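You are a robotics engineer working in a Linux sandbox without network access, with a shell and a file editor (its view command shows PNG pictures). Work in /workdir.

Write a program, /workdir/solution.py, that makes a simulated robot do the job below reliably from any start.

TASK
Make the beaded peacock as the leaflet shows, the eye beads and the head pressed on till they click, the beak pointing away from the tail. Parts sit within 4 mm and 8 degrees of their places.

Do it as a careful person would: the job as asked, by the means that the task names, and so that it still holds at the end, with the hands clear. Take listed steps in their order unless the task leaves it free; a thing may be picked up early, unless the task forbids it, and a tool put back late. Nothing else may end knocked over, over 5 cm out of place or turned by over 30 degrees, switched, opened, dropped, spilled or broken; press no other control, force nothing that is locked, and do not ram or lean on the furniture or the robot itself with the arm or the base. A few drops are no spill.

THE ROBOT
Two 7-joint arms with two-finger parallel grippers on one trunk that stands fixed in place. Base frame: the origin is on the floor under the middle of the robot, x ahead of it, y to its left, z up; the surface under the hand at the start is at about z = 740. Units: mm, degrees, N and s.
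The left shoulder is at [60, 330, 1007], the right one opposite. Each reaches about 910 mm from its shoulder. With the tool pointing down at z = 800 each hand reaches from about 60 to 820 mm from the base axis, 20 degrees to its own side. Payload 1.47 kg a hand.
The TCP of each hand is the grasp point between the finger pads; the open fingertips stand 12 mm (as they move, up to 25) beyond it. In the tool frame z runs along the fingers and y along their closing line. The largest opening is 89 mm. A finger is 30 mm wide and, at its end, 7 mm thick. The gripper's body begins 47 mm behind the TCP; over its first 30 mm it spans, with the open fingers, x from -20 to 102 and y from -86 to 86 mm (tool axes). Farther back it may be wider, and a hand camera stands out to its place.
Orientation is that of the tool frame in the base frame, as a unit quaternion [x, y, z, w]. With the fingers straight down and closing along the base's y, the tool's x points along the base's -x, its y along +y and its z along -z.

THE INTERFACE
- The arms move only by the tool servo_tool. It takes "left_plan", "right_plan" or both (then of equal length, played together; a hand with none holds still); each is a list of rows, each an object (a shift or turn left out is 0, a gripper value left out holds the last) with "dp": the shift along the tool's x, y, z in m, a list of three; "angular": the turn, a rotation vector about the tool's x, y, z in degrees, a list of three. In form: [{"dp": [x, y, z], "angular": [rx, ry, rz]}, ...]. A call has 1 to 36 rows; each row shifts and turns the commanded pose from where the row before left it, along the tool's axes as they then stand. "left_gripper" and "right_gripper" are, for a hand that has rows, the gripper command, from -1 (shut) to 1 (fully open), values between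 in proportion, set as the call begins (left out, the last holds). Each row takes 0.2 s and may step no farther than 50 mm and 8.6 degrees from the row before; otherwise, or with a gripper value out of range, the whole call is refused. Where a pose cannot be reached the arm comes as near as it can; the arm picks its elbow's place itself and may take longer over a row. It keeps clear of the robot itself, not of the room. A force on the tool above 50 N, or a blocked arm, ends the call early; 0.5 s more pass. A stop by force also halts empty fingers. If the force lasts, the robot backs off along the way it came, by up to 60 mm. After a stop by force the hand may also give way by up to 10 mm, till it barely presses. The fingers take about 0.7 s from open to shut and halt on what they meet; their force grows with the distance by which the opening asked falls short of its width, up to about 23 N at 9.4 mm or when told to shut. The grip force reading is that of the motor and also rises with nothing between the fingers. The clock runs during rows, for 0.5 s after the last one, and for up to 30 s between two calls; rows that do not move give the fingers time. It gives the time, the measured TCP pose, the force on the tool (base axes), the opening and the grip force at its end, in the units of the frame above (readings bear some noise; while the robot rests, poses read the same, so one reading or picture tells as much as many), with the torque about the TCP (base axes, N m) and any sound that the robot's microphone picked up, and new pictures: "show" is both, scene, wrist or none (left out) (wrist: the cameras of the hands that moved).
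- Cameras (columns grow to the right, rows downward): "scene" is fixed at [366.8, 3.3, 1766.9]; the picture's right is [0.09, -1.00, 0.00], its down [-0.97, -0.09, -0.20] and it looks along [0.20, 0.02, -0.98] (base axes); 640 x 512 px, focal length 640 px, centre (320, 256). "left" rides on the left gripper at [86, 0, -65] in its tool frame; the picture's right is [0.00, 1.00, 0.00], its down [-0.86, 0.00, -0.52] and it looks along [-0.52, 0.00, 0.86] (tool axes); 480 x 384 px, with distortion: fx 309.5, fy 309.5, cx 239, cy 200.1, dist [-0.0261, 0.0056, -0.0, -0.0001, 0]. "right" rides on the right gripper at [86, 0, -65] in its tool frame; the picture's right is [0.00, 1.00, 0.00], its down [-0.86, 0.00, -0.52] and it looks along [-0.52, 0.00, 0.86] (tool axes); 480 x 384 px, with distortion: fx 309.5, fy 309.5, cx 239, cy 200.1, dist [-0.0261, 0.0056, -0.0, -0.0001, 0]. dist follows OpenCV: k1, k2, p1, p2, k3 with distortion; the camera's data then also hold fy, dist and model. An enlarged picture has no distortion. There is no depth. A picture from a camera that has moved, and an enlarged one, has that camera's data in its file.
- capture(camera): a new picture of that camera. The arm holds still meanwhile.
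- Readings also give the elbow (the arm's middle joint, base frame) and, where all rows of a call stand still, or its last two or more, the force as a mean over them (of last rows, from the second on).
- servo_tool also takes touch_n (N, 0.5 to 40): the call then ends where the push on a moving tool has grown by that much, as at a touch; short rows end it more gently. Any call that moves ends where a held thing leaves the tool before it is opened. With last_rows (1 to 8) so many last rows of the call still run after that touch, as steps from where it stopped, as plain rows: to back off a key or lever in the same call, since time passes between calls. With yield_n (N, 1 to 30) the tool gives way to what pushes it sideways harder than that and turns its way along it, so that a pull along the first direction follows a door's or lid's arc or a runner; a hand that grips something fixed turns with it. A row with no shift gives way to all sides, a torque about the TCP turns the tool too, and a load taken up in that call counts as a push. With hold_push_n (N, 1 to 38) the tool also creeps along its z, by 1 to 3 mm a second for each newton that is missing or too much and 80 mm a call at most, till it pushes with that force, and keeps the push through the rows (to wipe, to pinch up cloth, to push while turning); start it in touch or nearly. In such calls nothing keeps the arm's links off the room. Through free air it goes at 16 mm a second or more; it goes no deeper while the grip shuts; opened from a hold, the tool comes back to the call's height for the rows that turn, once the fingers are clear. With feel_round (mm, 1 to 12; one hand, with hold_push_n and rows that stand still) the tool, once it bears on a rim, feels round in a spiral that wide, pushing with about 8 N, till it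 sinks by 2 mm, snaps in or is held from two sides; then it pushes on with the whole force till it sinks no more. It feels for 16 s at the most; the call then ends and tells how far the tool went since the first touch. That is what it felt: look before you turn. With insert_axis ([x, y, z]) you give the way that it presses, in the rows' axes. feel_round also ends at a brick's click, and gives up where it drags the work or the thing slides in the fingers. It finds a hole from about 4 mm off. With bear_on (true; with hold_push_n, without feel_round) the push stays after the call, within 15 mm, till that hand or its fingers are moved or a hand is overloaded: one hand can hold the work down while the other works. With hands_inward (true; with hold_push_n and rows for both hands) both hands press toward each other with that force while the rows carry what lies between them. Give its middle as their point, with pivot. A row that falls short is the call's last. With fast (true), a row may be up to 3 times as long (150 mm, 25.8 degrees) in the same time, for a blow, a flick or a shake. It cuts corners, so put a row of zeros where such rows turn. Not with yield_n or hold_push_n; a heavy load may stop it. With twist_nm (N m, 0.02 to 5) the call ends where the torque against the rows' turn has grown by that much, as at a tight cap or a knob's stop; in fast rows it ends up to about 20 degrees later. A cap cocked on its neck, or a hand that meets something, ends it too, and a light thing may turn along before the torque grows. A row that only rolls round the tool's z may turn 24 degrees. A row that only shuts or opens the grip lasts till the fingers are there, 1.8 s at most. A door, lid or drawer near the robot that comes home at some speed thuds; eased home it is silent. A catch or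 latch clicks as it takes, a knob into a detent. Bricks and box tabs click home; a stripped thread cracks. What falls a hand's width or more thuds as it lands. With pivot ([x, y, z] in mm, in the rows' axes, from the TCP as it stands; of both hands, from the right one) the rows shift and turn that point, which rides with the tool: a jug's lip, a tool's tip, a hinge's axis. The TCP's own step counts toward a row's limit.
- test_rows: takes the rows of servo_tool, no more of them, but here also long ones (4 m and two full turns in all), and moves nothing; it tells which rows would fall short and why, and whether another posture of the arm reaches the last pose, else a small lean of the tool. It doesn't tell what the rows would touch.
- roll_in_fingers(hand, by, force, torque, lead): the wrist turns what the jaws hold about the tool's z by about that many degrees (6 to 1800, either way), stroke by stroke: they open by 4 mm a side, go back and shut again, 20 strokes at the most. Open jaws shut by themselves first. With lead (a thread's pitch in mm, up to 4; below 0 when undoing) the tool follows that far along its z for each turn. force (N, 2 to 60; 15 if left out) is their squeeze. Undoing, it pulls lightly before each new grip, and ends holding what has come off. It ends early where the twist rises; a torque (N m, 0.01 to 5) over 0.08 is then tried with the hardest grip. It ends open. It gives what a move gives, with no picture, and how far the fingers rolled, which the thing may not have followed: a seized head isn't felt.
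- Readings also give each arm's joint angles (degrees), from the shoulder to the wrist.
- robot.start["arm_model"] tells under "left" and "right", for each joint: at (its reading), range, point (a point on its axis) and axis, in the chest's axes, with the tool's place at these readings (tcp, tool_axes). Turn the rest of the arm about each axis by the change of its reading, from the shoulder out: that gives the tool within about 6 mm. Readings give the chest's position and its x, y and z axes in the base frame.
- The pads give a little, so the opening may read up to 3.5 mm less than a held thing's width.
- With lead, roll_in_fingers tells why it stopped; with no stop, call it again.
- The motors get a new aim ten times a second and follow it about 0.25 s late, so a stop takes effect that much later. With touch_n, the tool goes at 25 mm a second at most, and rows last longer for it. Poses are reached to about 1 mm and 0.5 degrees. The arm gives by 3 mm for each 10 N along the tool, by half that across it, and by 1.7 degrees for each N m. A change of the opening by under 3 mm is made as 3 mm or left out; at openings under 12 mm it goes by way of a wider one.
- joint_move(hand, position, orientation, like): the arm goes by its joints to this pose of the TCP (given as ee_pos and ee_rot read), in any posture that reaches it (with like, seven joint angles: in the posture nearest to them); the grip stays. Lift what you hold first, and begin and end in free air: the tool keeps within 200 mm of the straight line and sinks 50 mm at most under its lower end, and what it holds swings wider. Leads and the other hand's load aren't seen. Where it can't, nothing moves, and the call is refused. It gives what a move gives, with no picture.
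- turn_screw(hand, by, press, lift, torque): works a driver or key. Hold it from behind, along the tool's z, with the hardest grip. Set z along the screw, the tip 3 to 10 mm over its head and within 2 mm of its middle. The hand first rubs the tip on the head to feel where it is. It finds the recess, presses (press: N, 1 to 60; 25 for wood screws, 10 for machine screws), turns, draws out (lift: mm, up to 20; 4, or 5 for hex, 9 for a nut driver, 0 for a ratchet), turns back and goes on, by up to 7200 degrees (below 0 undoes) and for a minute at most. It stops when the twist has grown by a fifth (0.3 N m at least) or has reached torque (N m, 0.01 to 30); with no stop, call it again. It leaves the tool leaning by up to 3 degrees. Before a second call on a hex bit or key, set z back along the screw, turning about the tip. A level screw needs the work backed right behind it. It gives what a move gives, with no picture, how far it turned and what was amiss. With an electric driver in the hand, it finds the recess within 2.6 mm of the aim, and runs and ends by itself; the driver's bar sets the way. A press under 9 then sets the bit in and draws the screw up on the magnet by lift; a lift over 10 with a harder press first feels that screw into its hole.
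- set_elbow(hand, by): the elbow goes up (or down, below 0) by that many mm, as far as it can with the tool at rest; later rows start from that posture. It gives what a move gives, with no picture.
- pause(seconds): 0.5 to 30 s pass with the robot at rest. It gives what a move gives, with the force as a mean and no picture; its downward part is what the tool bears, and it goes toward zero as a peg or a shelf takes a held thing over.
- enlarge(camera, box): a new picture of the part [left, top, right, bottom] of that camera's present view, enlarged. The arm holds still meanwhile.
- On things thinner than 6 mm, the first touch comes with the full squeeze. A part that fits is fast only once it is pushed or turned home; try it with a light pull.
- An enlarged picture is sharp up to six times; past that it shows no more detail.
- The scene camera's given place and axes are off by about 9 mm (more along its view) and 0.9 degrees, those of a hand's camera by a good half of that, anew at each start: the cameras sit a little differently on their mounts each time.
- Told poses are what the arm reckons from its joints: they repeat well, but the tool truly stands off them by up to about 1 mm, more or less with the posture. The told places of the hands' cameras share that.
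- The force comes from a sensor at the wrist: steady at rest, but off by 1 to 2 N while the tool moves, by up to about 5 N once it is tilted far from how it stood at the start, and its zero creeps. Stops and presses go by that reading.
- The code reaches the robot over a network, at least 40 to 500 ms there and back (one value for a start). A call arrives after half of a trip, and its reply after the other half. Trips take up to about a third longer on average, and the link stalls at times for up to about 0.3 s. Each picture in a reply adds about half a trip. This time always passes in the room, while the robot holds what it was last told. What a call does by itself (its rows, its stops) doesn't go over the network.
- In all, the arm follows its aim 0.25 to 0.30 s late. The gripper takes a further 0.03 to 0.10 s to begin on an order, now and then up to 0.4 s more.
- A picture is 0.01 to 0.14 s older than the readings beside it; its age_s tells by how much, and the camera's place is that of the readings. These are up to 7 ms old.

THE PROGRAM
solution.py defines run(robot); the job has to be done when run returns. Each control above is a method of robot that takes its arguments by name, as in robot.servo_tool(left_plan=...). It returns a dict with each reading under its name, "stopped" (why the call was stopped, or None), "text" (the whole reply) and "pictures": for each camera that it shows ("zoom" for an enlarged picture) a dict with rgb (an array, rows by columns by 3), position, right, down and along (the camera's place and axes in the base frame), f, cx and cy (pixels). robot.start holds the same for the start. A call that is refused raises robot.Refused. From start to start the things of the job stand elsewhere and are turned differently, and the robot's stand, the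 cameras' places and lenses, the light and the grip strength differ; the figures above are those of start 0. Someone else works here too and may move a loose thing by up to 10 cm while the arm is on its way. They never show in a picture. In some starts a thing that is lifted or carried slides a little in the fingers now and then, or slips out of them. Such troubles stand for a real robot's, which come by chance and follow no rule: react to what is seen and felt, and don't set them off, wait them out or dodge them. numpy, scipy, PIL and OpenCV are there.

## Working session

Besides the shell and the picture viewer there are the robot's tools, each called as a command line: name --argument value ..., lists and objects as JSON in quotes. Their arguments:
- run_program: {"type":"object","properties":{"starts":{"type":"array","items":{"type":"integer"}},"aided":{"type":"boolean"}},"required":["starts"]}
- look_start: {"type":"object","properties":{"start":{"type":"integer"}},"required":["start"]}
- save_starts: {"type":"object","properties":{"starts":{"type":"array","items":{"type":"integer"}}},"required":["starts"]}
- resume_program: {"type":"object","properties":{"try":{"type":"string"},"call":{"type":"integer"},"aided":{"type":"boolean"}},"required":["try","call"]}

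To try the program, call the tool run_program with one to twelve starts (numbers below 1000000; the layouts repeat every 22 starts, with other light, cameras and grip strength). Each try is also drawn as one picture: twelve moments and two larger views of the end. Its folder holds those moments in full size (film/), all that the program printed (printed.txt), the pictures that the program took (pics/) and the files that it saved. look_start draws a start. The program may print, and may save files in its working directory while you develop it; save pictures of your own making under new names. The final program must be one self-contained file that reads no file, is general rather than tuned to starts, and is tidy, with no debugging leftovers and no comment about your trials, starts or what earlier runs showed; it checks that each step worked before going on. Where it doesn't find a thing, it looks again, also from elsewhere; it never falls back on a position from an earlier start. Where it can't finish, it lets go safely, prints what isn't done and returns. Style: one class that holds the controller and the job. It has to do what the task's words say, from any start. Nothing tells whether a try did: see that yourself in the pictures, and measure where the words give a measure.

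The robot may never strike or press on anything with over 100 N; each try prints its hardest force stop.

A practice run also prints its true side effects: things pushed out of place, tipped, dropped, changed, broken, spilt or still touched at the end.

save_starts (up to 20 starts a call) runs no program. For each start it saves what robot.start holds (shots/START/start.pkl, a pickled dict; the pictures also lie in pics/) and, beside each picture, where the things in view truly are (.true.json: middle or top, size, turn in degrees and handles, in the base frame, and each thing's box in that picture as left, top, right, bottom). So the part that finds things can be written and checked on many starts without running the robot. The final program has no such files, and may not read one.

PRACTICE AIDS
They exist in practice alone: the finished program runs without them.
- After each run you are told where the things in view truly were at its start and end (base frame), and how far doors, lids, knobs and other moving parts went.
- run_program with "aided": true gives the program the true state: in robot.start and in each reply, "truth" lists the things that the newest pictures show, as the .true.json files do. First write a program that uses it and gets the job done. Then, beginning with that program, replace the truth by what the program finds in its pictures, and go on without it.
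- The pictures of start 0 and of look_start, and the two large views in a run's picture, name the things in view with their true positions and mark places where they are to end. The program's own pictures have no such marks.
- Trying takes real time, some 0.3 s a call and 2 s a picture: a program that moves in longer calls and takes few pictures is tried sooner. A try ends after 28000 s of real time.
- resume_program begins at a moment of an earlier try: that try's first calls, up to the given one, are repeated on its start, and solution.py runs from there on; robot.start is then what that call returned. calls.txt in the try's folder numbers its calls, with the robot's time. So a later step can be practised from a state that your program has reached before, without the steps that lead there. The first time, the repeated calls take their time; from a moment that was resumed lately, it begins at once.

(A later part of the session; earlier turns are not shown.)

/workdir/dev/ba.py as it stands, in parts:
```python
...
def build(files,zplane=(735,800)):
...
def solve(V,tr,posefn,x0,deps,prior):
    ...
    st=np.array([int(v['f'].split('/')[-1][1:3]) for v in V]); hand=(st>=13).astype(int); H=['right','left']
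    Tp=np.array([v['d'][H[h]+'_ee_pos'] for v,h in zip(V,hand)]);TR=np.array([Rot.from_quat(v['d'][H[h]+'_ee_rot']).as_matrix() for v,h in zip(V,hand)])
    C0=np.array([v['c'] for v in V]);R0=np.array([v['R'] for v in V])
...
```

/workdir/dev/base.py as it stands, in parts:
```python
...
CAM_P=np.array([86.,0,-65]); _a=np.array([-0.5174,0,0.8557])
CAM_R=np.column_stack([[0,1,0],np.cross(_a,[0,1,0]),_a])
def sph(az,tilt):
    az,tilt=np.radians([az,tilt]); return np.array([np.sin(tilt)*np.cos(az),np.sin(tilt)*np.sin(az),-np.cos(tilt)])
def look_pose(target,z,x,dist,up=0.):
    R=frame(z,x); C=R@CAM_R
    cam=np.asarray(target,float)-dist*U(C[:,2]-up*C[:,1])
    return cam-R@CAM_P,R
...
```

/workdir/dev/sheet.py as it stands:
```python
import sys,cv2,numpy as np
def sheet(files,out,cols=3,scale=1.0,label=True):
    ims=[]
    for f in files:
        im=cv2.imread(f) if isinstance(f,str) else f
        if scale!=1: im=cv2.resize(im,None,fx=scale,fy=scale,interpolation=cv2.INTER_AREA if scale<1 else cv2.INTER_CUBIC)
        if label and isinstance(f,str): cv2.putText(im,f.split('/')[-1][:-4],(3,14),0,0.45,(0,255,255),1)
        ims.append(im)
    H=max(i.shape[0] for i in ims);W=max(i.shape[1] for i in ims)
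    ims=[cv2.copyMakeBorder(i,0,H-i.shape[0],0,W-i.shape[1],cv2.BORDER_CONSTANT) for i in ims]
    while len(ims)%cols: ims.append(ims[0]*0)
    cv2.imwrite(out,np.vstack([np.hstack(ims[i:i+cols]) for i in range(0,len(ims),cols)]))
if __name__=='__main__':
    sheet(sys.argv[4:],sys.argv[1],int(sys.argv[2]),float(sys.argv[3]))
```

View /workdir/v/a.png

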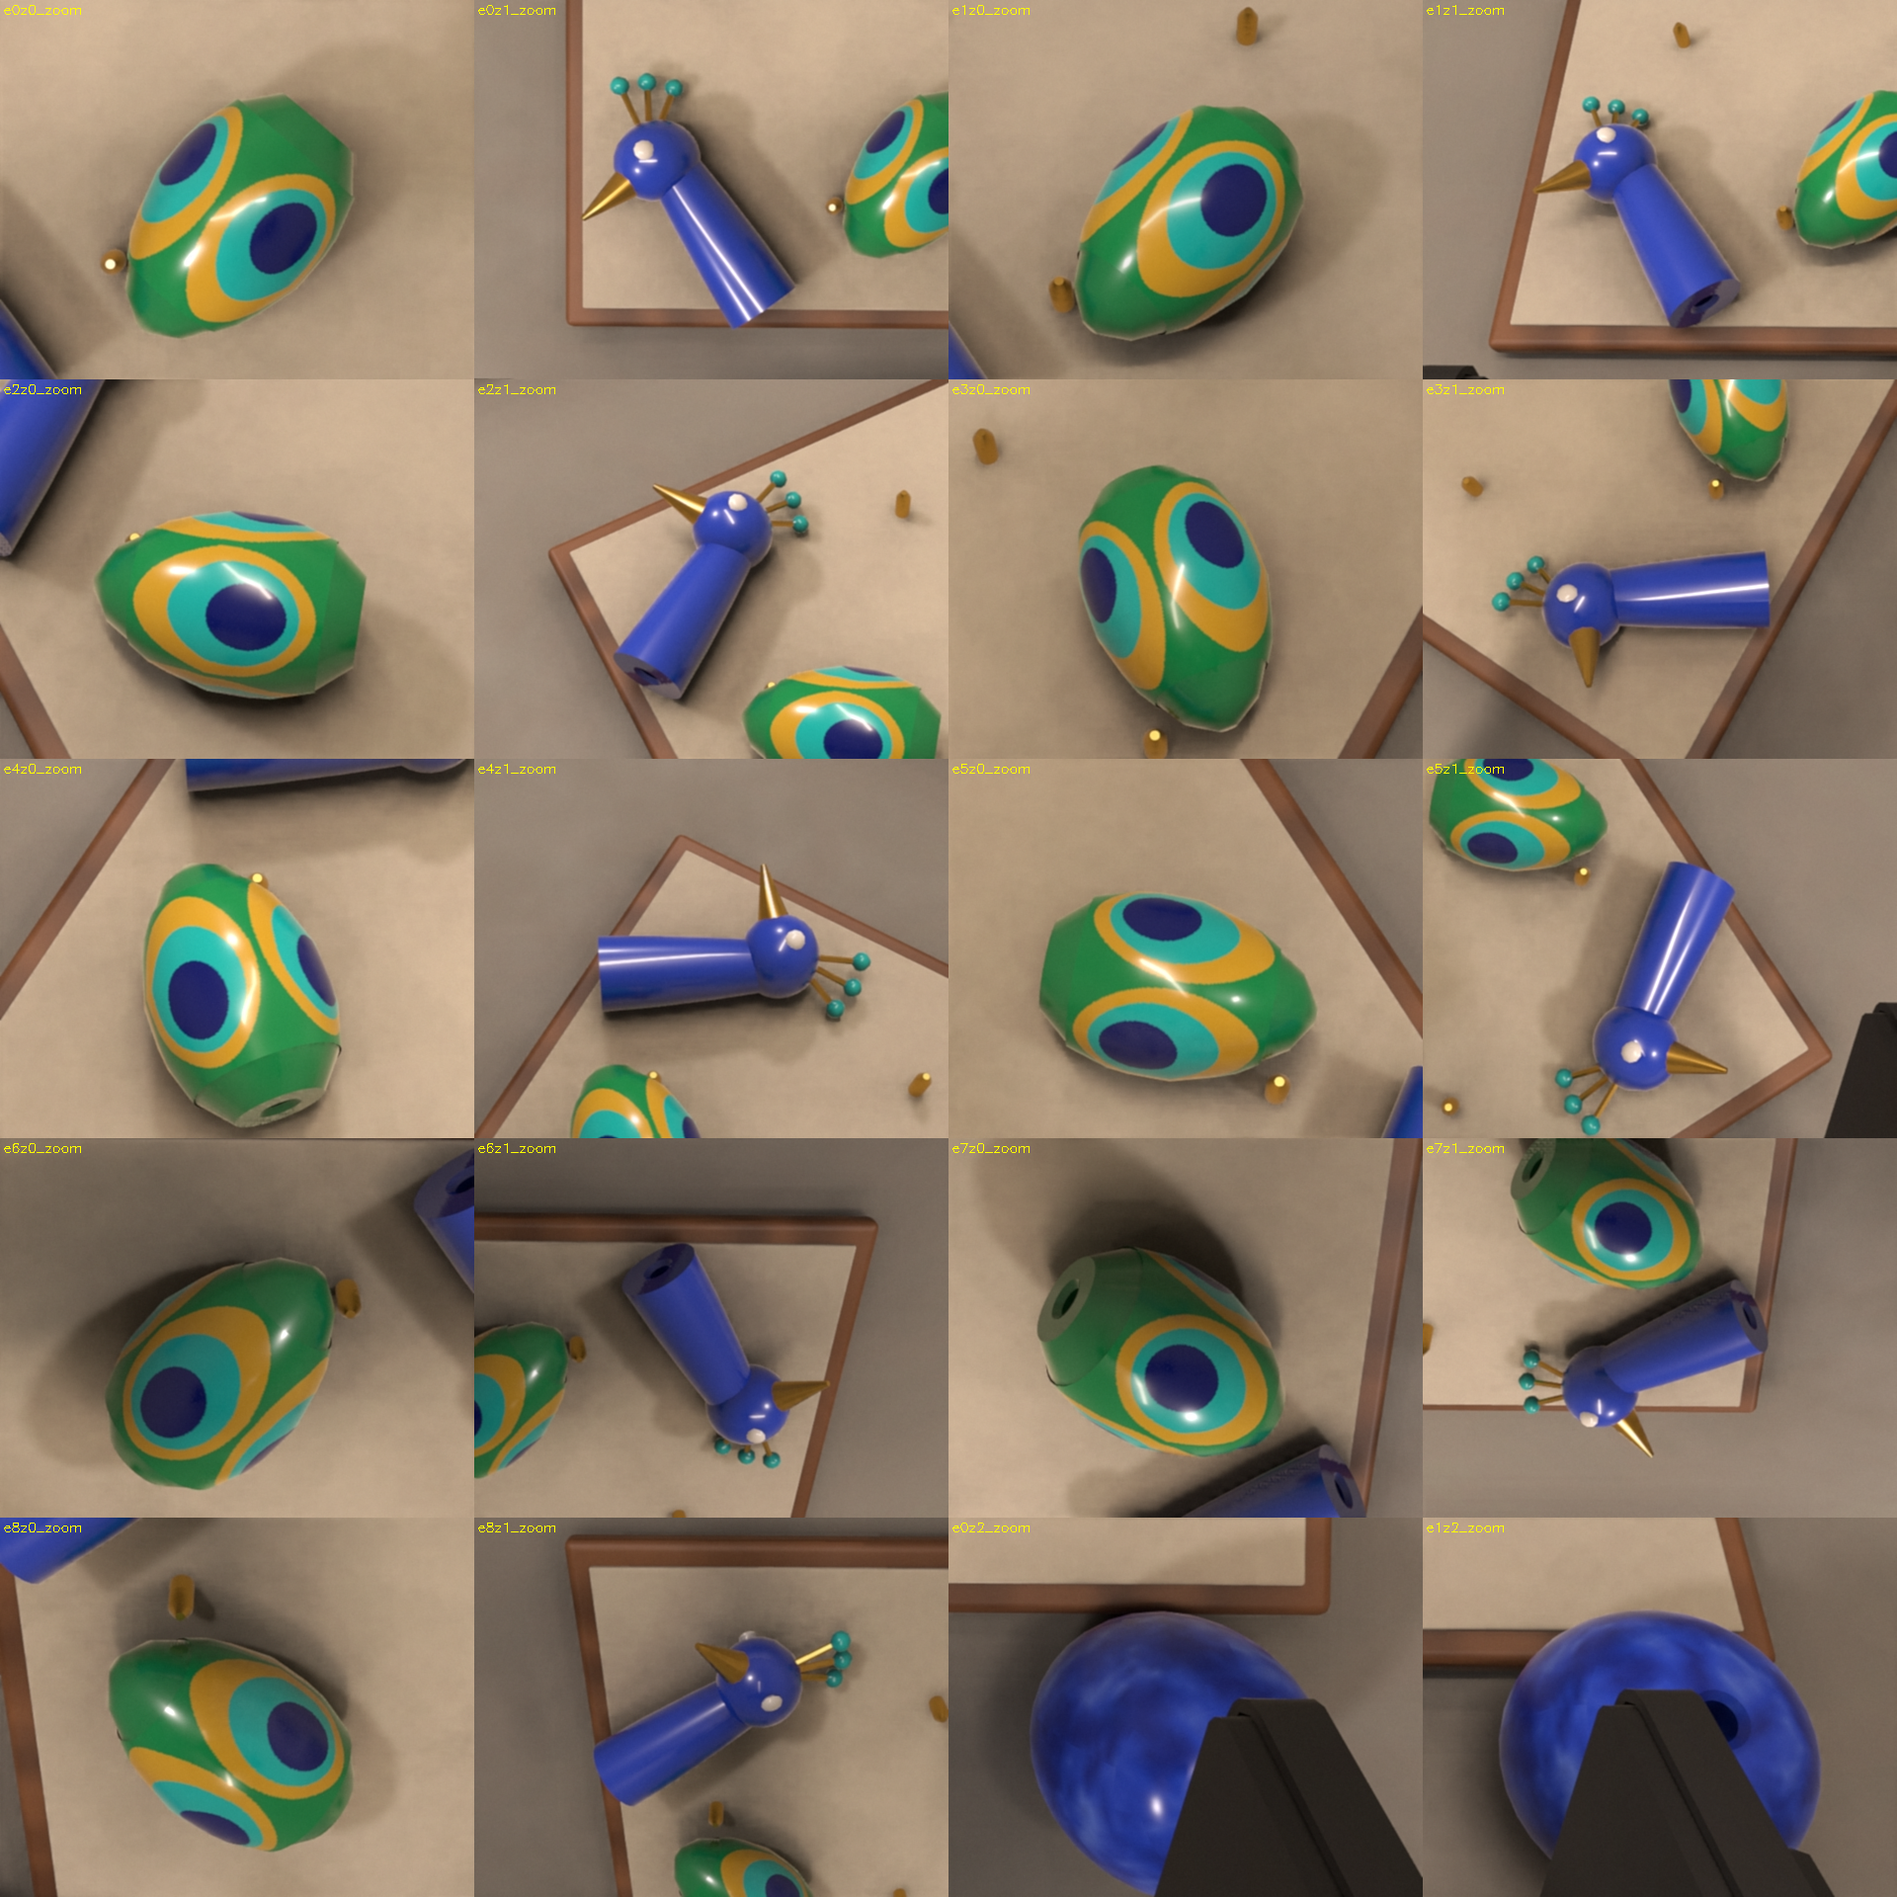

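View /workdir/v/b.png

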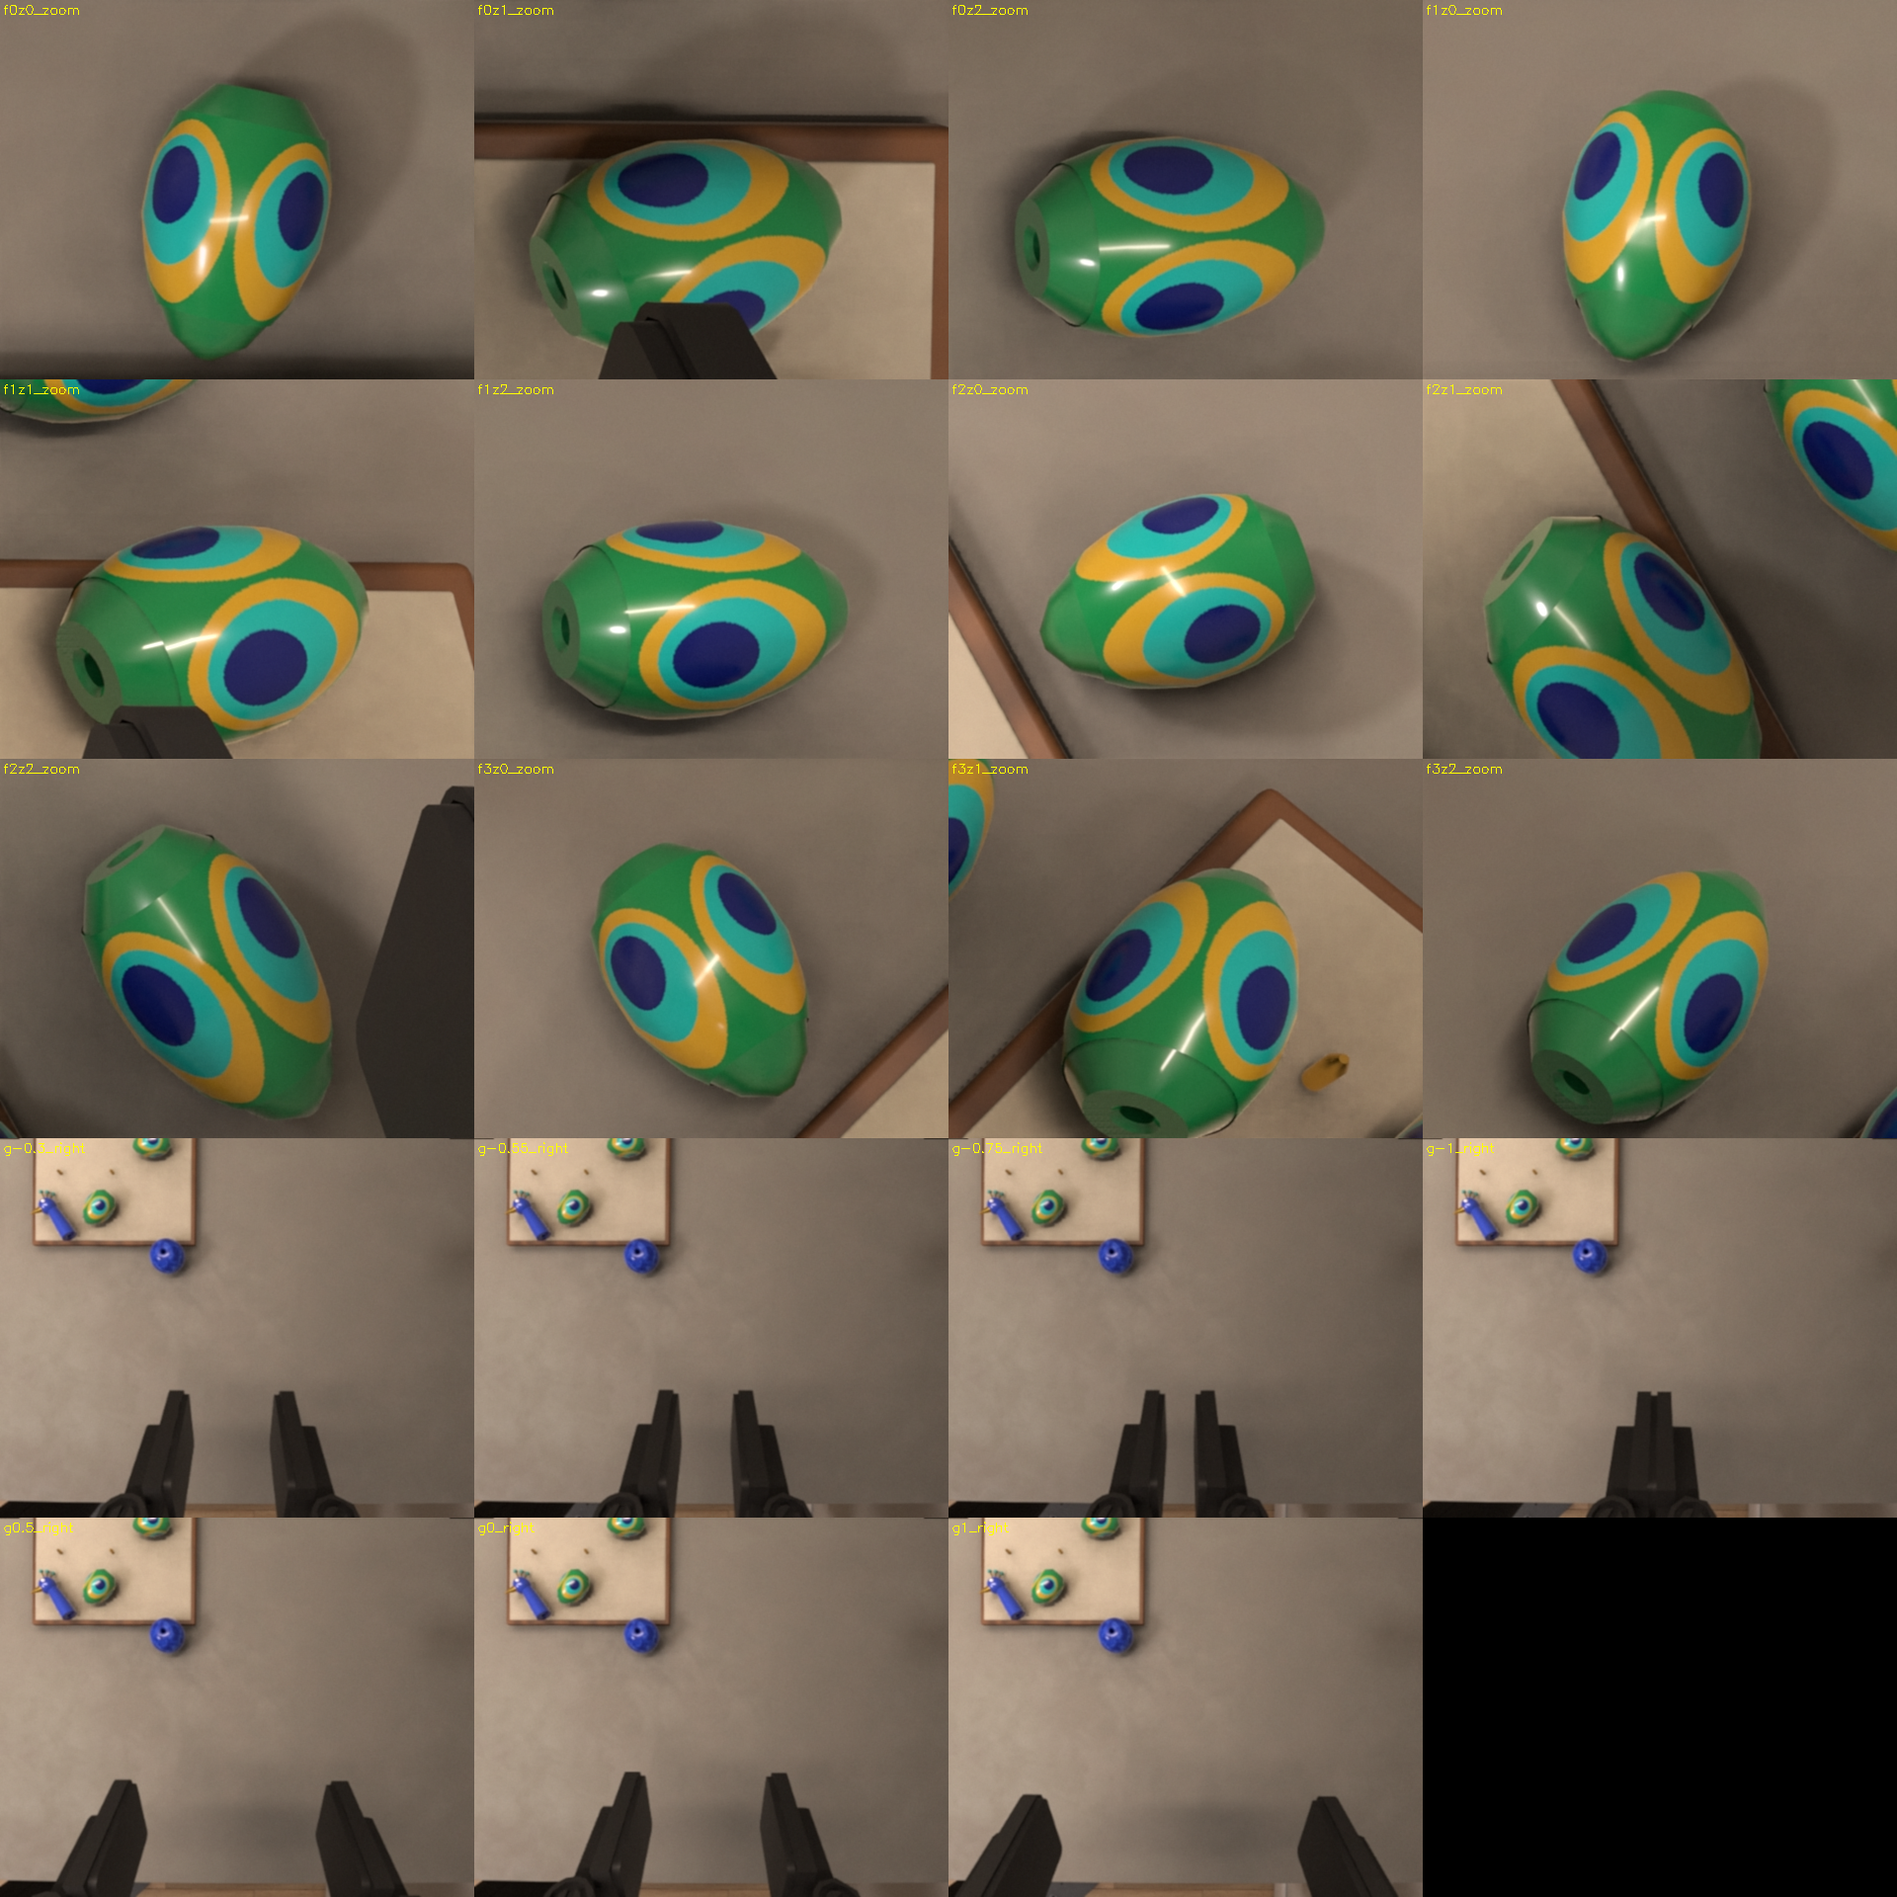

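run_program --starts '[4]' --aided true

```text
start 4: the program ran to its end; ended at 81 s after 64 calls; force stops 0; side effects: none; picture: runs/006_start4/film.png
truly, at the start (base frame, mm): peacock plinth middle [593.0, -47.0, 785.0], turned -90.0 degrees; quill middle [682.0, 265.0, 799.0], turned 90.0 degrees; large navy silk bead middle [590.0, 264.0, 766.0], turned 90.0 degrees; quill middle [682.0, 223.0, 799.0], turned 90.0 degrees; large teal silk bead middle [533.0, 140.0, 757.0], turned -40.0 degrees; quill middle [682.0, 181.0, 799.0], turned 90.0 degrees; large navy silk bead middle [750.0, 254.0, 757.0], turned -38.0 degrees; quill middle [682.0, 139.0, 799.0], turned 90.0 degrees; large teal silk bead middle [711.0, 59.0, 757.0], turned -35.0 degrees; quill middle [682.0, 97.0, 799.0], turned 90.0 degrees; large navy silk bead middle [765.0, 127.0, 757.0], turned -65.0 degrees; lapis body bead middle [529.0, -376.0, 761.0], turned -147.0 degrees; eye bead middle [740.0, -261.0, 753.0], turned -128.0 degrees; eye bead middle [702.0, -358.0, 762.0], turned 9.0 degrees; eye bead middle [749.0, -353.0, 753.0], turned -84.0 degrees; eye bead middle [581.0, -299.0, 762.0], turned 59.0 degrees
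truly, at the end (base frame, mm): peacock plinth middle [593.0, -47.0, 785.0], turned -90.0 degrees; quill middle [682.0, 265.0, 799.0], turned 90.0 degrees; large navy silk bead middle [590.0, 264.0, 766.0], turned 90.0 degrees; quill middle [682.0, 223.0, 799.0], turned 90.0 degrees; large teal silk bead middle [500.0, 96.0, 750.0], turned -152.0 degrees; quill middle [682.0, 181.0, 799.0], turned 90.0 degrees; large navy silk bead middle [750.0, 254.0, 757.0], turned -38.0 degrees; quill middle [682.0, 139.0, 799.0], turned 90.0 degrees; large teal silk bead middle [711.0, 59.0, 757.0], turned -35.0 degrees; quill middle [682.0, 97.0, 799.0], turned 90.0 degrees; large navy silk bead middle [765.0, 127.0, 757.0], turned -65.0 degrees; lapis body bead middle [529.0, -376.0, 761.0], turned -147.0 degrees; eye bead middle [740.0, -261.0, 753.0], turned -128.0 degrees; eye bead middle [702.0, -358.0, 762.0], turned 9.0 degrees; eye bead middle [749.0, -353.0, 753.0], turned -84.0 degrees; eye bead middle [581.0, -299.0, 762.0], turned 59.0 degrees
  0.1  0.1] None [15.4, -53.9, -37.8, 157.2, -31.9, 42.9, 1.3] [-135.9, -417.1, 1213.1] t 3.9
1 89.0 0.0
0.5 66.9 0.0
0 44.2 0.0
-0.3 30.7 0.2
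-0.55 19.8 0.1
-0.75 10.9 0.1
-1 0.0 22.9
jm left [644.7 181.  929.7] err [-0.3  0.1  0.5] ang [-0.2 -0.  -0.2] None [-10.8, 13.7, 26.4, 118.7, -33.9, 22.9, 41.7] [177.0, 329.1, 1281.0] t 23.4
jm left [569.4 181.  875.1] err [-0.2  0.6  0.3] ang [ 0. -0.  0.] None [45.7, 33.1, -15.6, 146.3, 29.9, -64.4, 6.9] [211.0, 195.0, 1225.3] t 27.6
jm left [614.2 261.8 884.6] err [-0.4  0.3 -0.5] ang [-0.1  0.1  0. ] None [-12.6, 39.4, -7.8, 114.7, -80.7, -62.8, 29.7] [278.9, 385.9, 1200.0] t 31.8
jm left [597.4 132.2 893.5] err [0.3 0.1 0. ] ang [-0.2  0.2 -0.3] None [67.8, 21.5, -36.5, 121.8, -78.4, 40.9, 129.6] [143.9, 206.0, 1264.1] t 35.9
jm left [496.8 153.2 827.7] err [ 0.2  0.4 -0.4] ang [0.2 0.1 0.3] None [78.8, 30.7, -74.0, 135.7, -90.6, -31.2, 95.9] [141.0, 180.9, 1251.0] t 39.4
jm left [467.1 164.  796.5] err [-0.8  0.4 -0.3] ang [-0.1  0.1 -0.1] None [52.2, 45.6, -27.0, 159.6, 1.5, -81.4, 22.4] [226.8, 152.8, 1178.1] t 42.9
jm left [509.5 204.6 798.9] err [-0.1  0.3  0.1] ang [-0.  -0.2  0.3] None [-13.1, 45.6, -4.0, 121.6, -92.4, -62.7, 14.5] [298.8, 390.1, 1175.1] t 46.4
jm left [ 400.  450. 1050.] err [0.1 0.5 0.3] ang [-0.2 -0.1 -0.1] None [-26.4, -16.9, -5.0, 121.1, -162.0, -51.1, 140.1] [26.0, 318.1, 1303.1] t 50.6
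jm right [ 480. -120.  950.] err [-0.8  1.1 -0.3] ang [0.  0.  0.4] None [28.0, 1.0, -1.2, 118.8, 0.0, 60.2, -63.6] [111.1, -304.0, 1298.9] t 52.9
refused left [480. 113. 995.] it found no way there; nothing moved
jm right [ 480. -120.  950.] err [ 0.1  0.1 -0.1] ang [ 0.1 -0.1  0.2] None [27.9, 0.9, -1.4, 118.8, 0.1, 60.1, -63.6] [111.1, -304.0, 1298.9] t 57.1
jm right [ 480. -120.  950.] err [ 0.1  0.1 -0.1] ang [ 0.1 -0.1  0.2] None [27.9, 0.9, -1.4, 118.8, 0.1, 60.1, -63.5] [111.1, -304.0, 1298.9] t 60.5
jm right [ 480. -120.  950.] err [-0.2  0.1 -0.1] ang [ 0.2 -0.1  0.2] None [27.5, 0.9, -1.0, 118.9, 0.1, 60.1, 26.3] [111.1, -304.0, 1298.9] t 65.5
jm right [ 480. -120.  950.] err [-0.2  0.1 -0.1] ang [ 0.2 -0.1  0.2] None [27.5, 0.9, -1.0, 118.9, 0.1, 60.1, 26.3] [111.1, -304.0, 1298.9] t 69.2
jm right [ 480. -120.  950.] err [ 0.5  0.1 -0.2] ang [-0.2 -0.1  0. ] None [27.2, 1.2, -0.6, 118.5, -0.2, 60.4, 116.7] [111.9, -304.1, 1299.0] t 74.8
jm right [ 480. -120.  950.] err [-0.4  0.3 -0.1] ang [-0.2 -0.1  0.1] None [27.3, 1.0, -0.5, 118.7, -0.2, 60.4, 116.7] [111.1, -304.1, 1299.0] t 78.1
```

```bash
cd /workdir; ls runs/006_start4/*.png | xargs -n1 basename | tr '\n' ' '; python3 dev/sheet.py v/a.png 4 1 runs/006_start4/q?z?_*.png runs/006_start4/s?z?_*.png runs/006_start4/q?w_*.png
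python3 - <<'EOF'
import re
s=open('/workdir/dev/ba.py').read()
s=s.replace("""    Tp=np.array([v['d']""","""    lines=[l for l in open('runs/004_start4/printed.txt') if l.startswith('jm') and '1050.' not in l]
    views=[(30,30,0),(30,60,0),(0,50,0),(70,50,0),(110,45,0),(30,0,0),(30,0,70),(30,0,140),(30,0,-70),(30,0,-140),(-30,45,0),(30,40,80),(30,40,-80)]+[(-35,30,0),(-35,60,0),(0,50,0),(-80,50,0),(-35,0,0),(-35,0,80),(-35,0,-80),(-35,0,150)]
    import re
    for v,k,h in zip(V,st,hand):
        az,tilt,roll=views[k];z=sph(az,tilt); x=Rot.from_rotvec(z*np.radians(roll)).apply(sph(az,tilt+90));p,R=look_pose([593.,-47,785],z,x,235)
        a=[np.array(t.split(),float) for t in re.findall(r'\\[([^\\]]*)\\]',lines[k])[:3]]
        v['d'][H[h]+'_ee_pos']=p+a[1];v['d'][H[h]+'_ee_rot']=Rot.from_matrix(Rot.from_rotvec(np.radians(a[2])).as_matrix()@R).as_quat()
    Tp=np.array([v['d']""")
open('/workdir/dev/ba.py','w').write(s)
EOF
time python3 dev/ba.py
```

```text
film.png g-0.3_right.png g-0.55_right.png g-0.75_right.png g-1_right.png g0.5_right.png g0_right.png g1_right.png h0w_left.png h1w_left.png h2w_left.png h3w_left.png h4w_left.png h5w_left.png h6w_left.png q0w_left.png q0z0_zoom.png q0z1_zoom.png q0z2_zoom.png q1w_left.png q1z0_zoom.png q1z1_zoom.png q2w_left.png q2z0_zoom.png q2z2_zoom.png q3w_left.png q3z0_zoom.png q3z1_zoom.png s0w_left.png s0z0_zoom.png s1w_left.png s1z0_zoom.png s2w_left.png s2z0_zoom.png 1082
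median err 0.27422017404665366 n 12095
toldcam [   1.95   -6.7  -101.92   -0.08    0.04   -0.39    8.73    3.87  -92.57   -0.2     0.16    0.48]
[[ 0.59  0.46  0.36  0.   -0.09  0.  ]
 [ 0.02  1.12  0.14  0.14 -0.03  0.08]
 [-0.42  1.46 -0.3  -0.01  0.01  0.11]
 [ 0.91  0.5  -0.2  -0.07  0.01 -0.06]
 [ 0.97  0.15 -0.66 -0.07  0.01 -0.04]
 [ 0.54 -0.15  0.43 -0.02 -0.05 -0.03]
 [ 0.19  0.31  0.52 -0.03  0.    0.01]
 [ 0.09  0.54  0.06  0.02  0.    0.05]
 [ 0.46  0.29  0.25  0.02 -0.09  0.  ]
 [ 1.08  0.71 -0.18 -0.   -0.11 -0.03]
 [ 0.48  0.15  0.98  0.13 -0.03  0.04]
 [-0.36  0.84  0.49 -0.05 -0.07 -0.02]
 [ 0.37  0.6  -0.07 -0.01 -0.08  0.04]
 [-0.52 -0.47 -0.15 -0.02  0.05 -0.01]
 [-1.12 -0.38 -0.53  0.    0.07  0.01]
 [-1.61 -0.21 -0.43  0.03  0.05  0.02]
 [ 0.44 -0.69 -0.12 -0.02  0.06  0.01]
 [-0.23 -0.78  0.06 -0.03  0.04  0.  ]
 [-0.41 -1.75 -0.24 -0.03  0.08 -0.02]
 [-0.52 -0.69 -0.07  0.08  0.12 -0.05]
 [-0.97 -2.01 -0.31 -0.01  0.11 -0.02]]
rms [0.7  0.85 0.39 0.05 0.07 0.04]
z [756.01 756.39 756.61 758.46 814.36]
median err 0.28408487486455325 n 12095
toldtcp [ 1.1  -3.69 53.5  -0.01  0.   -0.42  4.51  2.15 58.35 -0.18  0.17  0.48]
[[ 0.42 -0.65  0.   -0.02  0.03 -0.17]
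 [ 0.21  0.54  0.28  0.12 -0.04 -0.  ]
 [-0.1   0.63  0.17  0.05  0.03  0.17]
 [ 0.67 -0.06 -0.04 -0.13  0.03 -0.11]
 [ 0.18  0.27 -0.15 -0.16  0.04 -0.18]
 [ 0.41 -0.13  0.36  0.05 -0.07  0.05]
 [ 0.18  0.73  0.57  0.01 -0.04  0.18]
 [-0.05 -0.07 -0.2  -0.    0.07  0.14]
 [ 0.29 -0.11  0.39  0.02 -0.16  0.  ]
 [ 0.2  -0.18 -0.27 -0.04 -0.04 -0.11]
 [ 0.09  0.19  0.16  0.07 -0.07  0.06]
 [ 0.53  0.26  0.01 -0.1  -0.27  0.04]
 [ 0.42 -0.42 -0.07  0.   -0.04 -0.05]
 [-0.3   0.8  -0.3  -0.04  0.09  0.05]
 [-0.54 -0.51  0.22  0.04  0.01  0.01]
 [-0.95  0.    0.35  0.    0.04 -0.04]
 [-0.11  0.29  0.09  0.09  0.09  0.02]
 [-0.26 -0.41 -0.93 -0.02  0.01 -0.08]
 [-0.17 -0.7  -0.1  -0.01  0.06  0.01]
 [-0.39 -0.07 -0.31  0.1   0.06 -0.09]
 [-0.74 -0.35 -0.25 -0.04  0.17  0.04]]
rms [0.42 0.43 0.32 0.07 0.09 0.1 ]
z [769.51 769.82 769.95 770.06 774.29]
real	0m17.875s
user	0m21.733s
sys	0m0.954s
```

View /workdir/v/a.png

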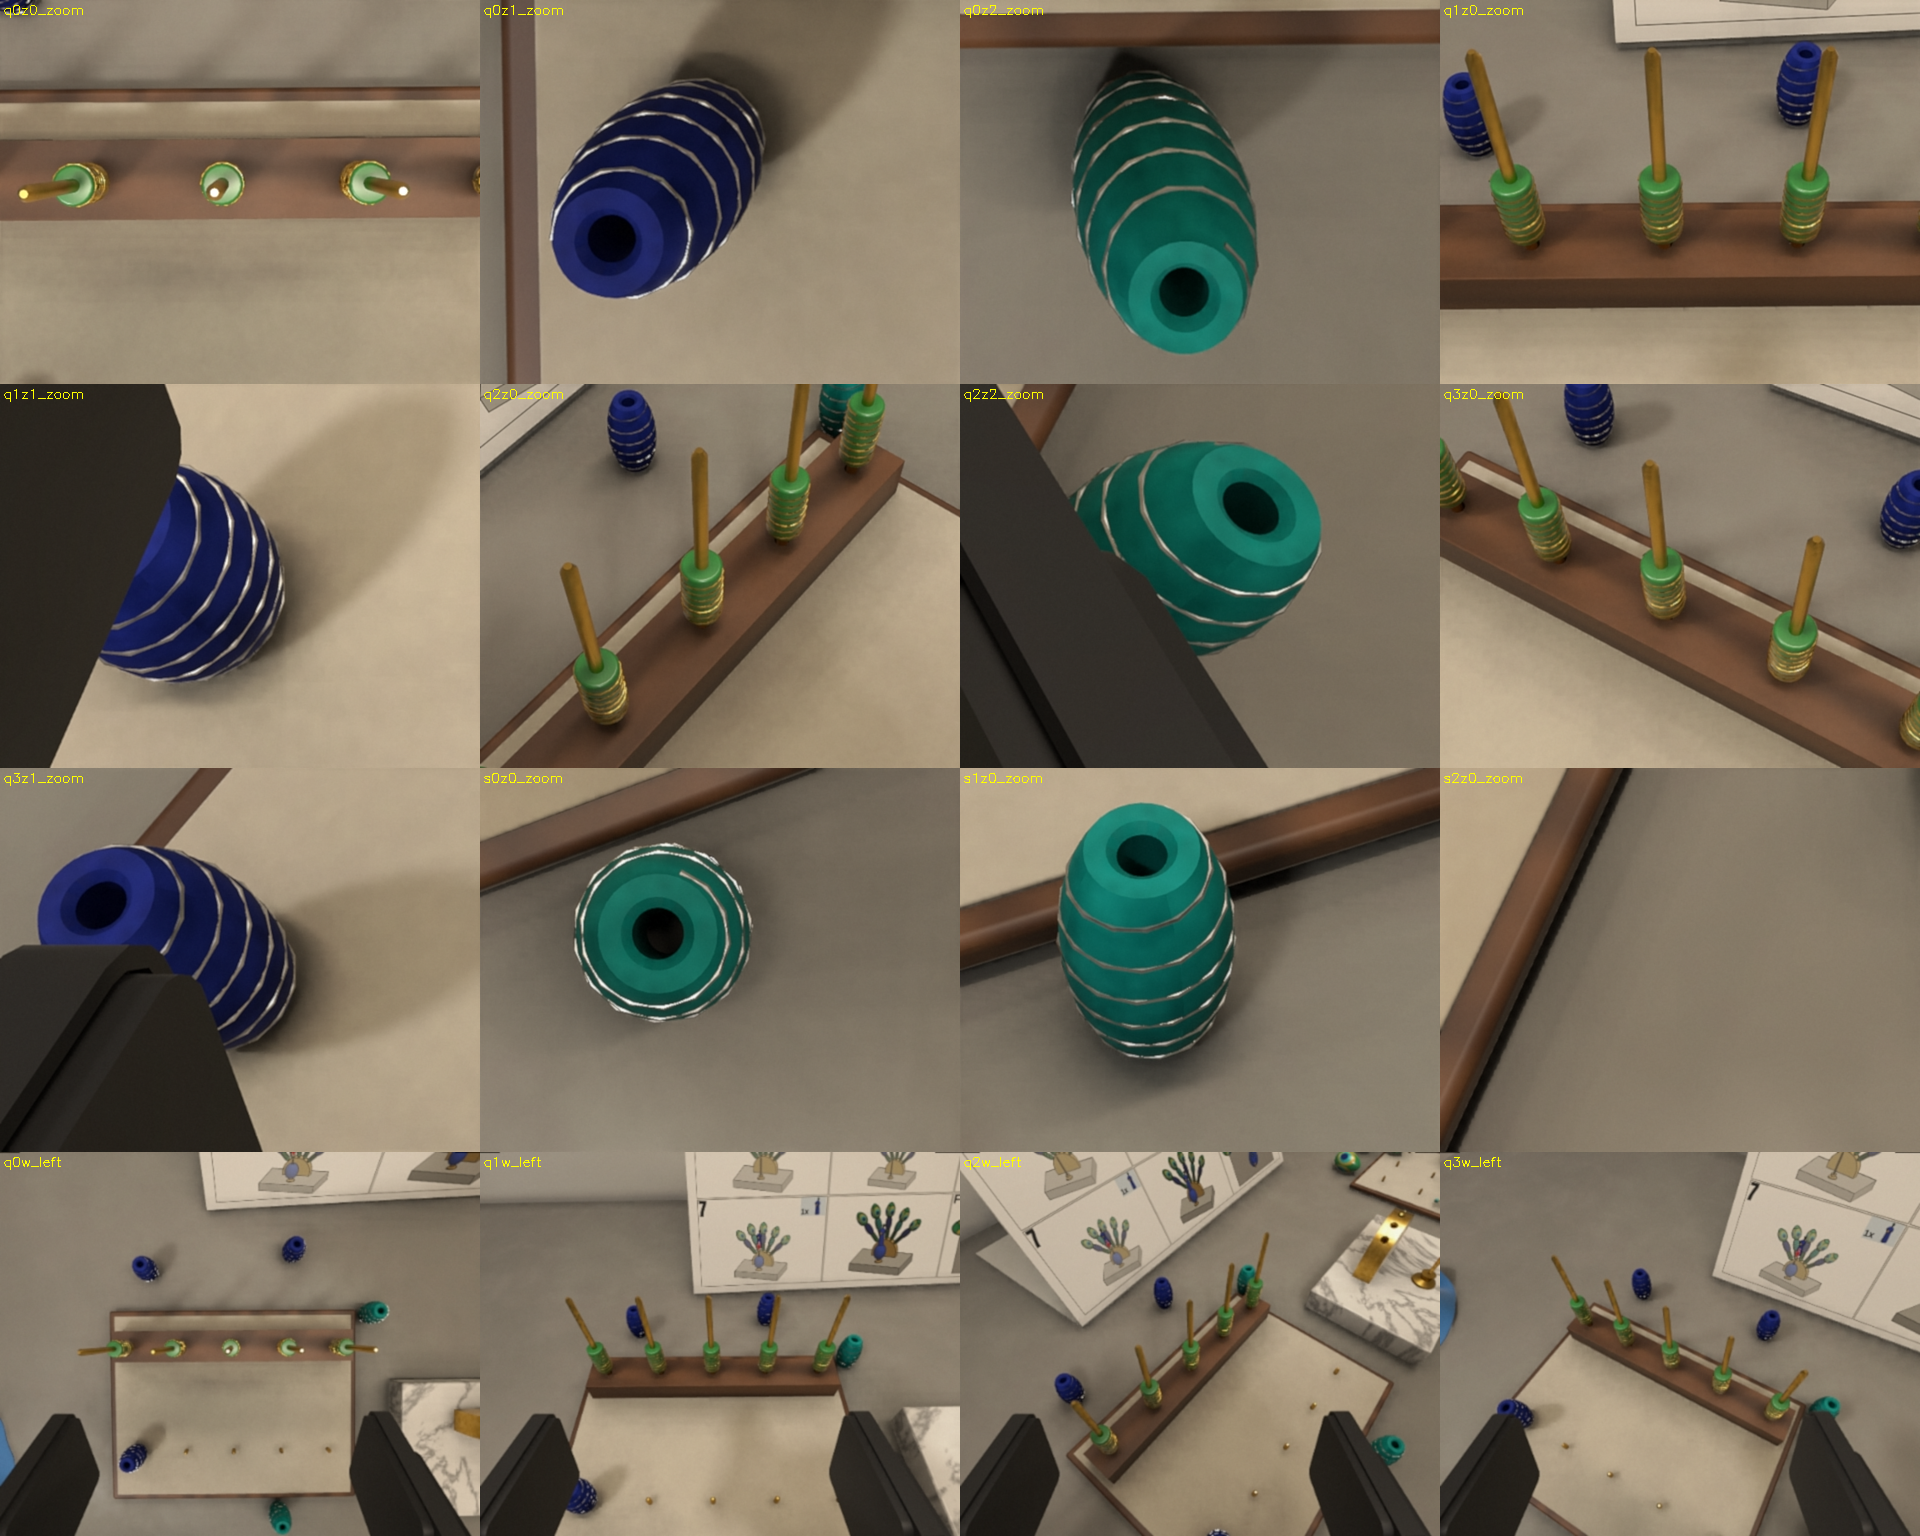

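```bash
cd /workdir; cat > dev/ba2.py <<'EOF'
import sys,glob,pickle,re; sys.path.insert(0,'dev')
from ba import *
def tcp_from_log(run,views):
    lines=[l for l in open(f'runs/{run}/printed.txt') if l.startswith('jm') and '[ 400.' not in l]
    out={}
    for (tag,h,P,dist,(az,tilt,roll)),l in zip(views,lines):
        z=sph(az,tilt); x=Rot.from_rotvec(z*np.radians(roll)).apply(sph(az,tilt+90));p,R=look_pose(P,z,x,dist)
        a=[np.array(t.split(),float) for t in re.findall(r'\[([^\]]*)\]',l)[:3]]
        assert np.abs(a[0]-p).max()<0.1,(tag,a[0],p)
        out[tag]=(h,p+a[1],Rot.from_rotvec(np.radians(a[2])).as_matrix()@R)
    return out
v4=[(30,30,0),(30,60,0),(0,50,0),(70,50,0),(110,45,0),(30,0,0),(30,0,70),(30,0,140),(30,0,-70),(30,0,-140),(-30,45,0),(30,40,80),(30,40,-80)]+[(-35,30,0),(-35,60,0),(0,50,0),(-80,50,0),(-35,0,0),(-35,0,80),(-35,0,-80),(-35,0,150)]
T={}
for k,v in tcp_from_log('004_start4',[(f'p{i:02d}',int(i>=13),[593.,-47,785],235,v) for i,v in enumerate(v4)]).items(): T['runs/004_start4/'+k]=v
ve=[(0,30,0),(0,60,0),(60,55,0),(-60,55,0),(120,50,0),(-120,50,0),(0,0,180),(90,10,180),(-90,10,180)]
for k,v in tcp_from_log('005_start4',[(f'e{i}',0,[581.,-299,762],190,v) for i,v in enumerate(ve)]+[(f'f{i}',0,[740.,-261,753],210,v) for i,v in enumerate([(0,30,0),(0,55,0),(60,45,0),(-45,45,0)])]).items(): T['runs/005_start4/'+k]=v
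for k,v in tcp_from_log('006_start4',[(f'q{i}',1,[682.,181,799],230,v) for i,v in enumerate([(0,30,0),(0,70,0),(-50,65,0),(30,60,0)])]+[(f's{i}',1,[533,140,757],170,v) for i,v in enumerate([(-20,30,0),(-20,62,0),(-70,60,0)])]).items(): T['runs/006_start4/'+k]=v
keys=list(T)
allf={f:i for i,k in enumerate(keys) for f in glob.glob(k+'*.pkl') if not f.endswith('s.pkl')}
files=[f for f in allf if f[-5] in 'abcw']
V,tr=build(files); print(len(tr))
def mk(files):
    st=np.array([allf[f] for f in files]); hand=np.array([T[keys[i]][0] for i in st])
    Tp=np.array([T[keys[i]][1] for i in st]);TR=np.array([T[keys[i]][2] for i in st])
    c0,r0=Tp+TR@CAM_P,TR@CAM_R
    def posefn(x):
        m=x[:12].reshape(2,6)[hand];e=x[12:].reshape(-1,6)[st]
        return c0+np.einsum('nij,nj->ni',r0,m[:,:3])+e[:,:3],Rot.from_rotvec(np.radians(e[:,3:])).as_matrix()@r0@Rot.from_rotvec(np.radians(m[:,3:])).as_matrix()
    return st,hand,posefn
st,hand,posefn=mk(files);N=len(keys)
x,X=solve(V,tr,posefn,np.zeros(12+6*N),lambda i:list(range(6*hand[i],6*hand[i]+6))+list(range(12+6*st[i],18+6*st[i])),lambda x:x*np.r_[[0.05]*12,np.tile([1,1,1,4,4,4],N)])
print(x[:12]);
for k,e in zip(keys,x[12:].reshape(-1,6)): print(k[-3:],e)
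sel=(abs(X[:,0]-593)<55)&(abs(X[:,1]+47)<80); print('z',np.percentile(X[sel,2],[10,25,50,75,90]))
cs,Rs=mk(list(allf))[2](x); pickle.dump(({f:(c,R) for f,c,R in zip(allf,cs,Rs)},x[:12],X),open(f'dev/ba_all.pkl','wb'))
EOF
time python3 dev/ba2.py
```

```text
1140
median err 0.2846086519820794 n 12644
[ 1.52 -4.73  0.81 -0.01  0.01 -0.38  5.92  2.82  7.02 -0.2   0.16  0.55]
p00 [ 0.58 -0.49  0.22 -0.02 -0.04 -0.19]
p01 [ 0.02  0.83  0.24  0.14 -0.1  -0.03]
p02 [0.03 0.78 0.22 0.08 0.03 0.15]
p03 [ 0.66 -0.02 -0.06 -0.11 -0.03 -0.14]
p04 [ 0.22  0.17 -0.17 -0.14 -0.01 -0.21]
p05 [ 0.54 -0.13  0.52  0.05 -0.08  0.03]
p06 [ 0.33  0.49  0.64  0.08 -0.08  0.14]
p07 [ 0.09 -0.08 -0.09 -0.    0.02  0.11]
p08 [ 0.21 -0.06  0.46  0.02 -0.2  -0.02]
p09 [ 0.51 -0.1  -0.25 -0.05 -0.09 -0.14]
p10 [ 0.19  0.19  0.43  0.08 -0.13  0.03]
p11 [ 0.39  0.3   0.13 -0.09 -0.35 -0.  ]
p12 [ 0.51 -0.25 -0.05  0.   -0.06 -0.09]
p13 [-0.03  0.7  -0.29 -0.01  0.07  0.05]
p14 [-0.51 -0.39  0.2  -0.   -0.02 -0.01]
p15 [-0.89  0.23  0.35  0.01  0.02 -0.05]
p16 [0.2  0.08 0.16 0.09 0.07 0.  ]
p17 [-0.27 -0.22 -0.72 -0.05 -0.04 -0.07]
p18 [-0.26 -0.77 -0.13 -0.04  0.04  0.01]
p19 [-0.14 -0.   -0.15  0.14  0.03 -0.1 ]
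p20 [-0.8  -0.44 -0.32 -0.05  0.17  0.03]
/e0 [-0.04  0.04 -0.03  0.01  0.02 -0.  ]
/e1 [-0.02 -0.16  0.27  0.02 -0.08 -0.04]
/e2 [ 0.07 -0.13 -0.03 -0.06 -0.    0.01]
/e3 [ 0.36 -0.07 -0.12  0.01 -0.01  0.04]
/e4 [-0.29  0.16 -0.17 -0.03  0.05  0.09]
/e5 [-0.06 -0.28  0.25 -0.07 -0.    0.03]
/e6 [-0.28  0.08 -0.13 -0.05  0.06  0.11]
/e7 [-0.29  0.05 -0.21 -0.04  0.05  0.08]
/e8 [ 0.33 -0.22  0.06 -0.02 -0.04  0.06]
/f0 [-0.23  0.22  0.12  0.05  0.05  0.01]
/f1 [-0.07  0.15  0.1   0.02 -0.01  0.04]
/f2 [ 0.37 -0.51 -0.52 -0.21 -0.06 -0.15]
/f3 [-0.19  0.4  -0.46  0.1   0.08  0.06]
/q0 [ 0.03 -0.   -0.33  0.07  0.04  0.17]
/q1 [-0.09 -0.17 -0.06 -0.01  0.07 -0.06]
/q2 [ 0.01 -0.26 -0.2  -0.01  0.08  0.04]
/q3 [-0.22  0.12 -0.14  0.06  0.08  0.03]
/s0 [-0.45 -0.12  0.09 -0.    0.04 -0.16]
/s1 [-0.21  0.    0.18 -0.04 -0.   -0.03]
/s2 [-0.29 -0.12 -0.   -0.04  0.1  -0.04]
z [765.14 765.42 765.55 765.68 775.11]
real	0m15.875s
user	0m21.936s
sys	0m0.886s
```

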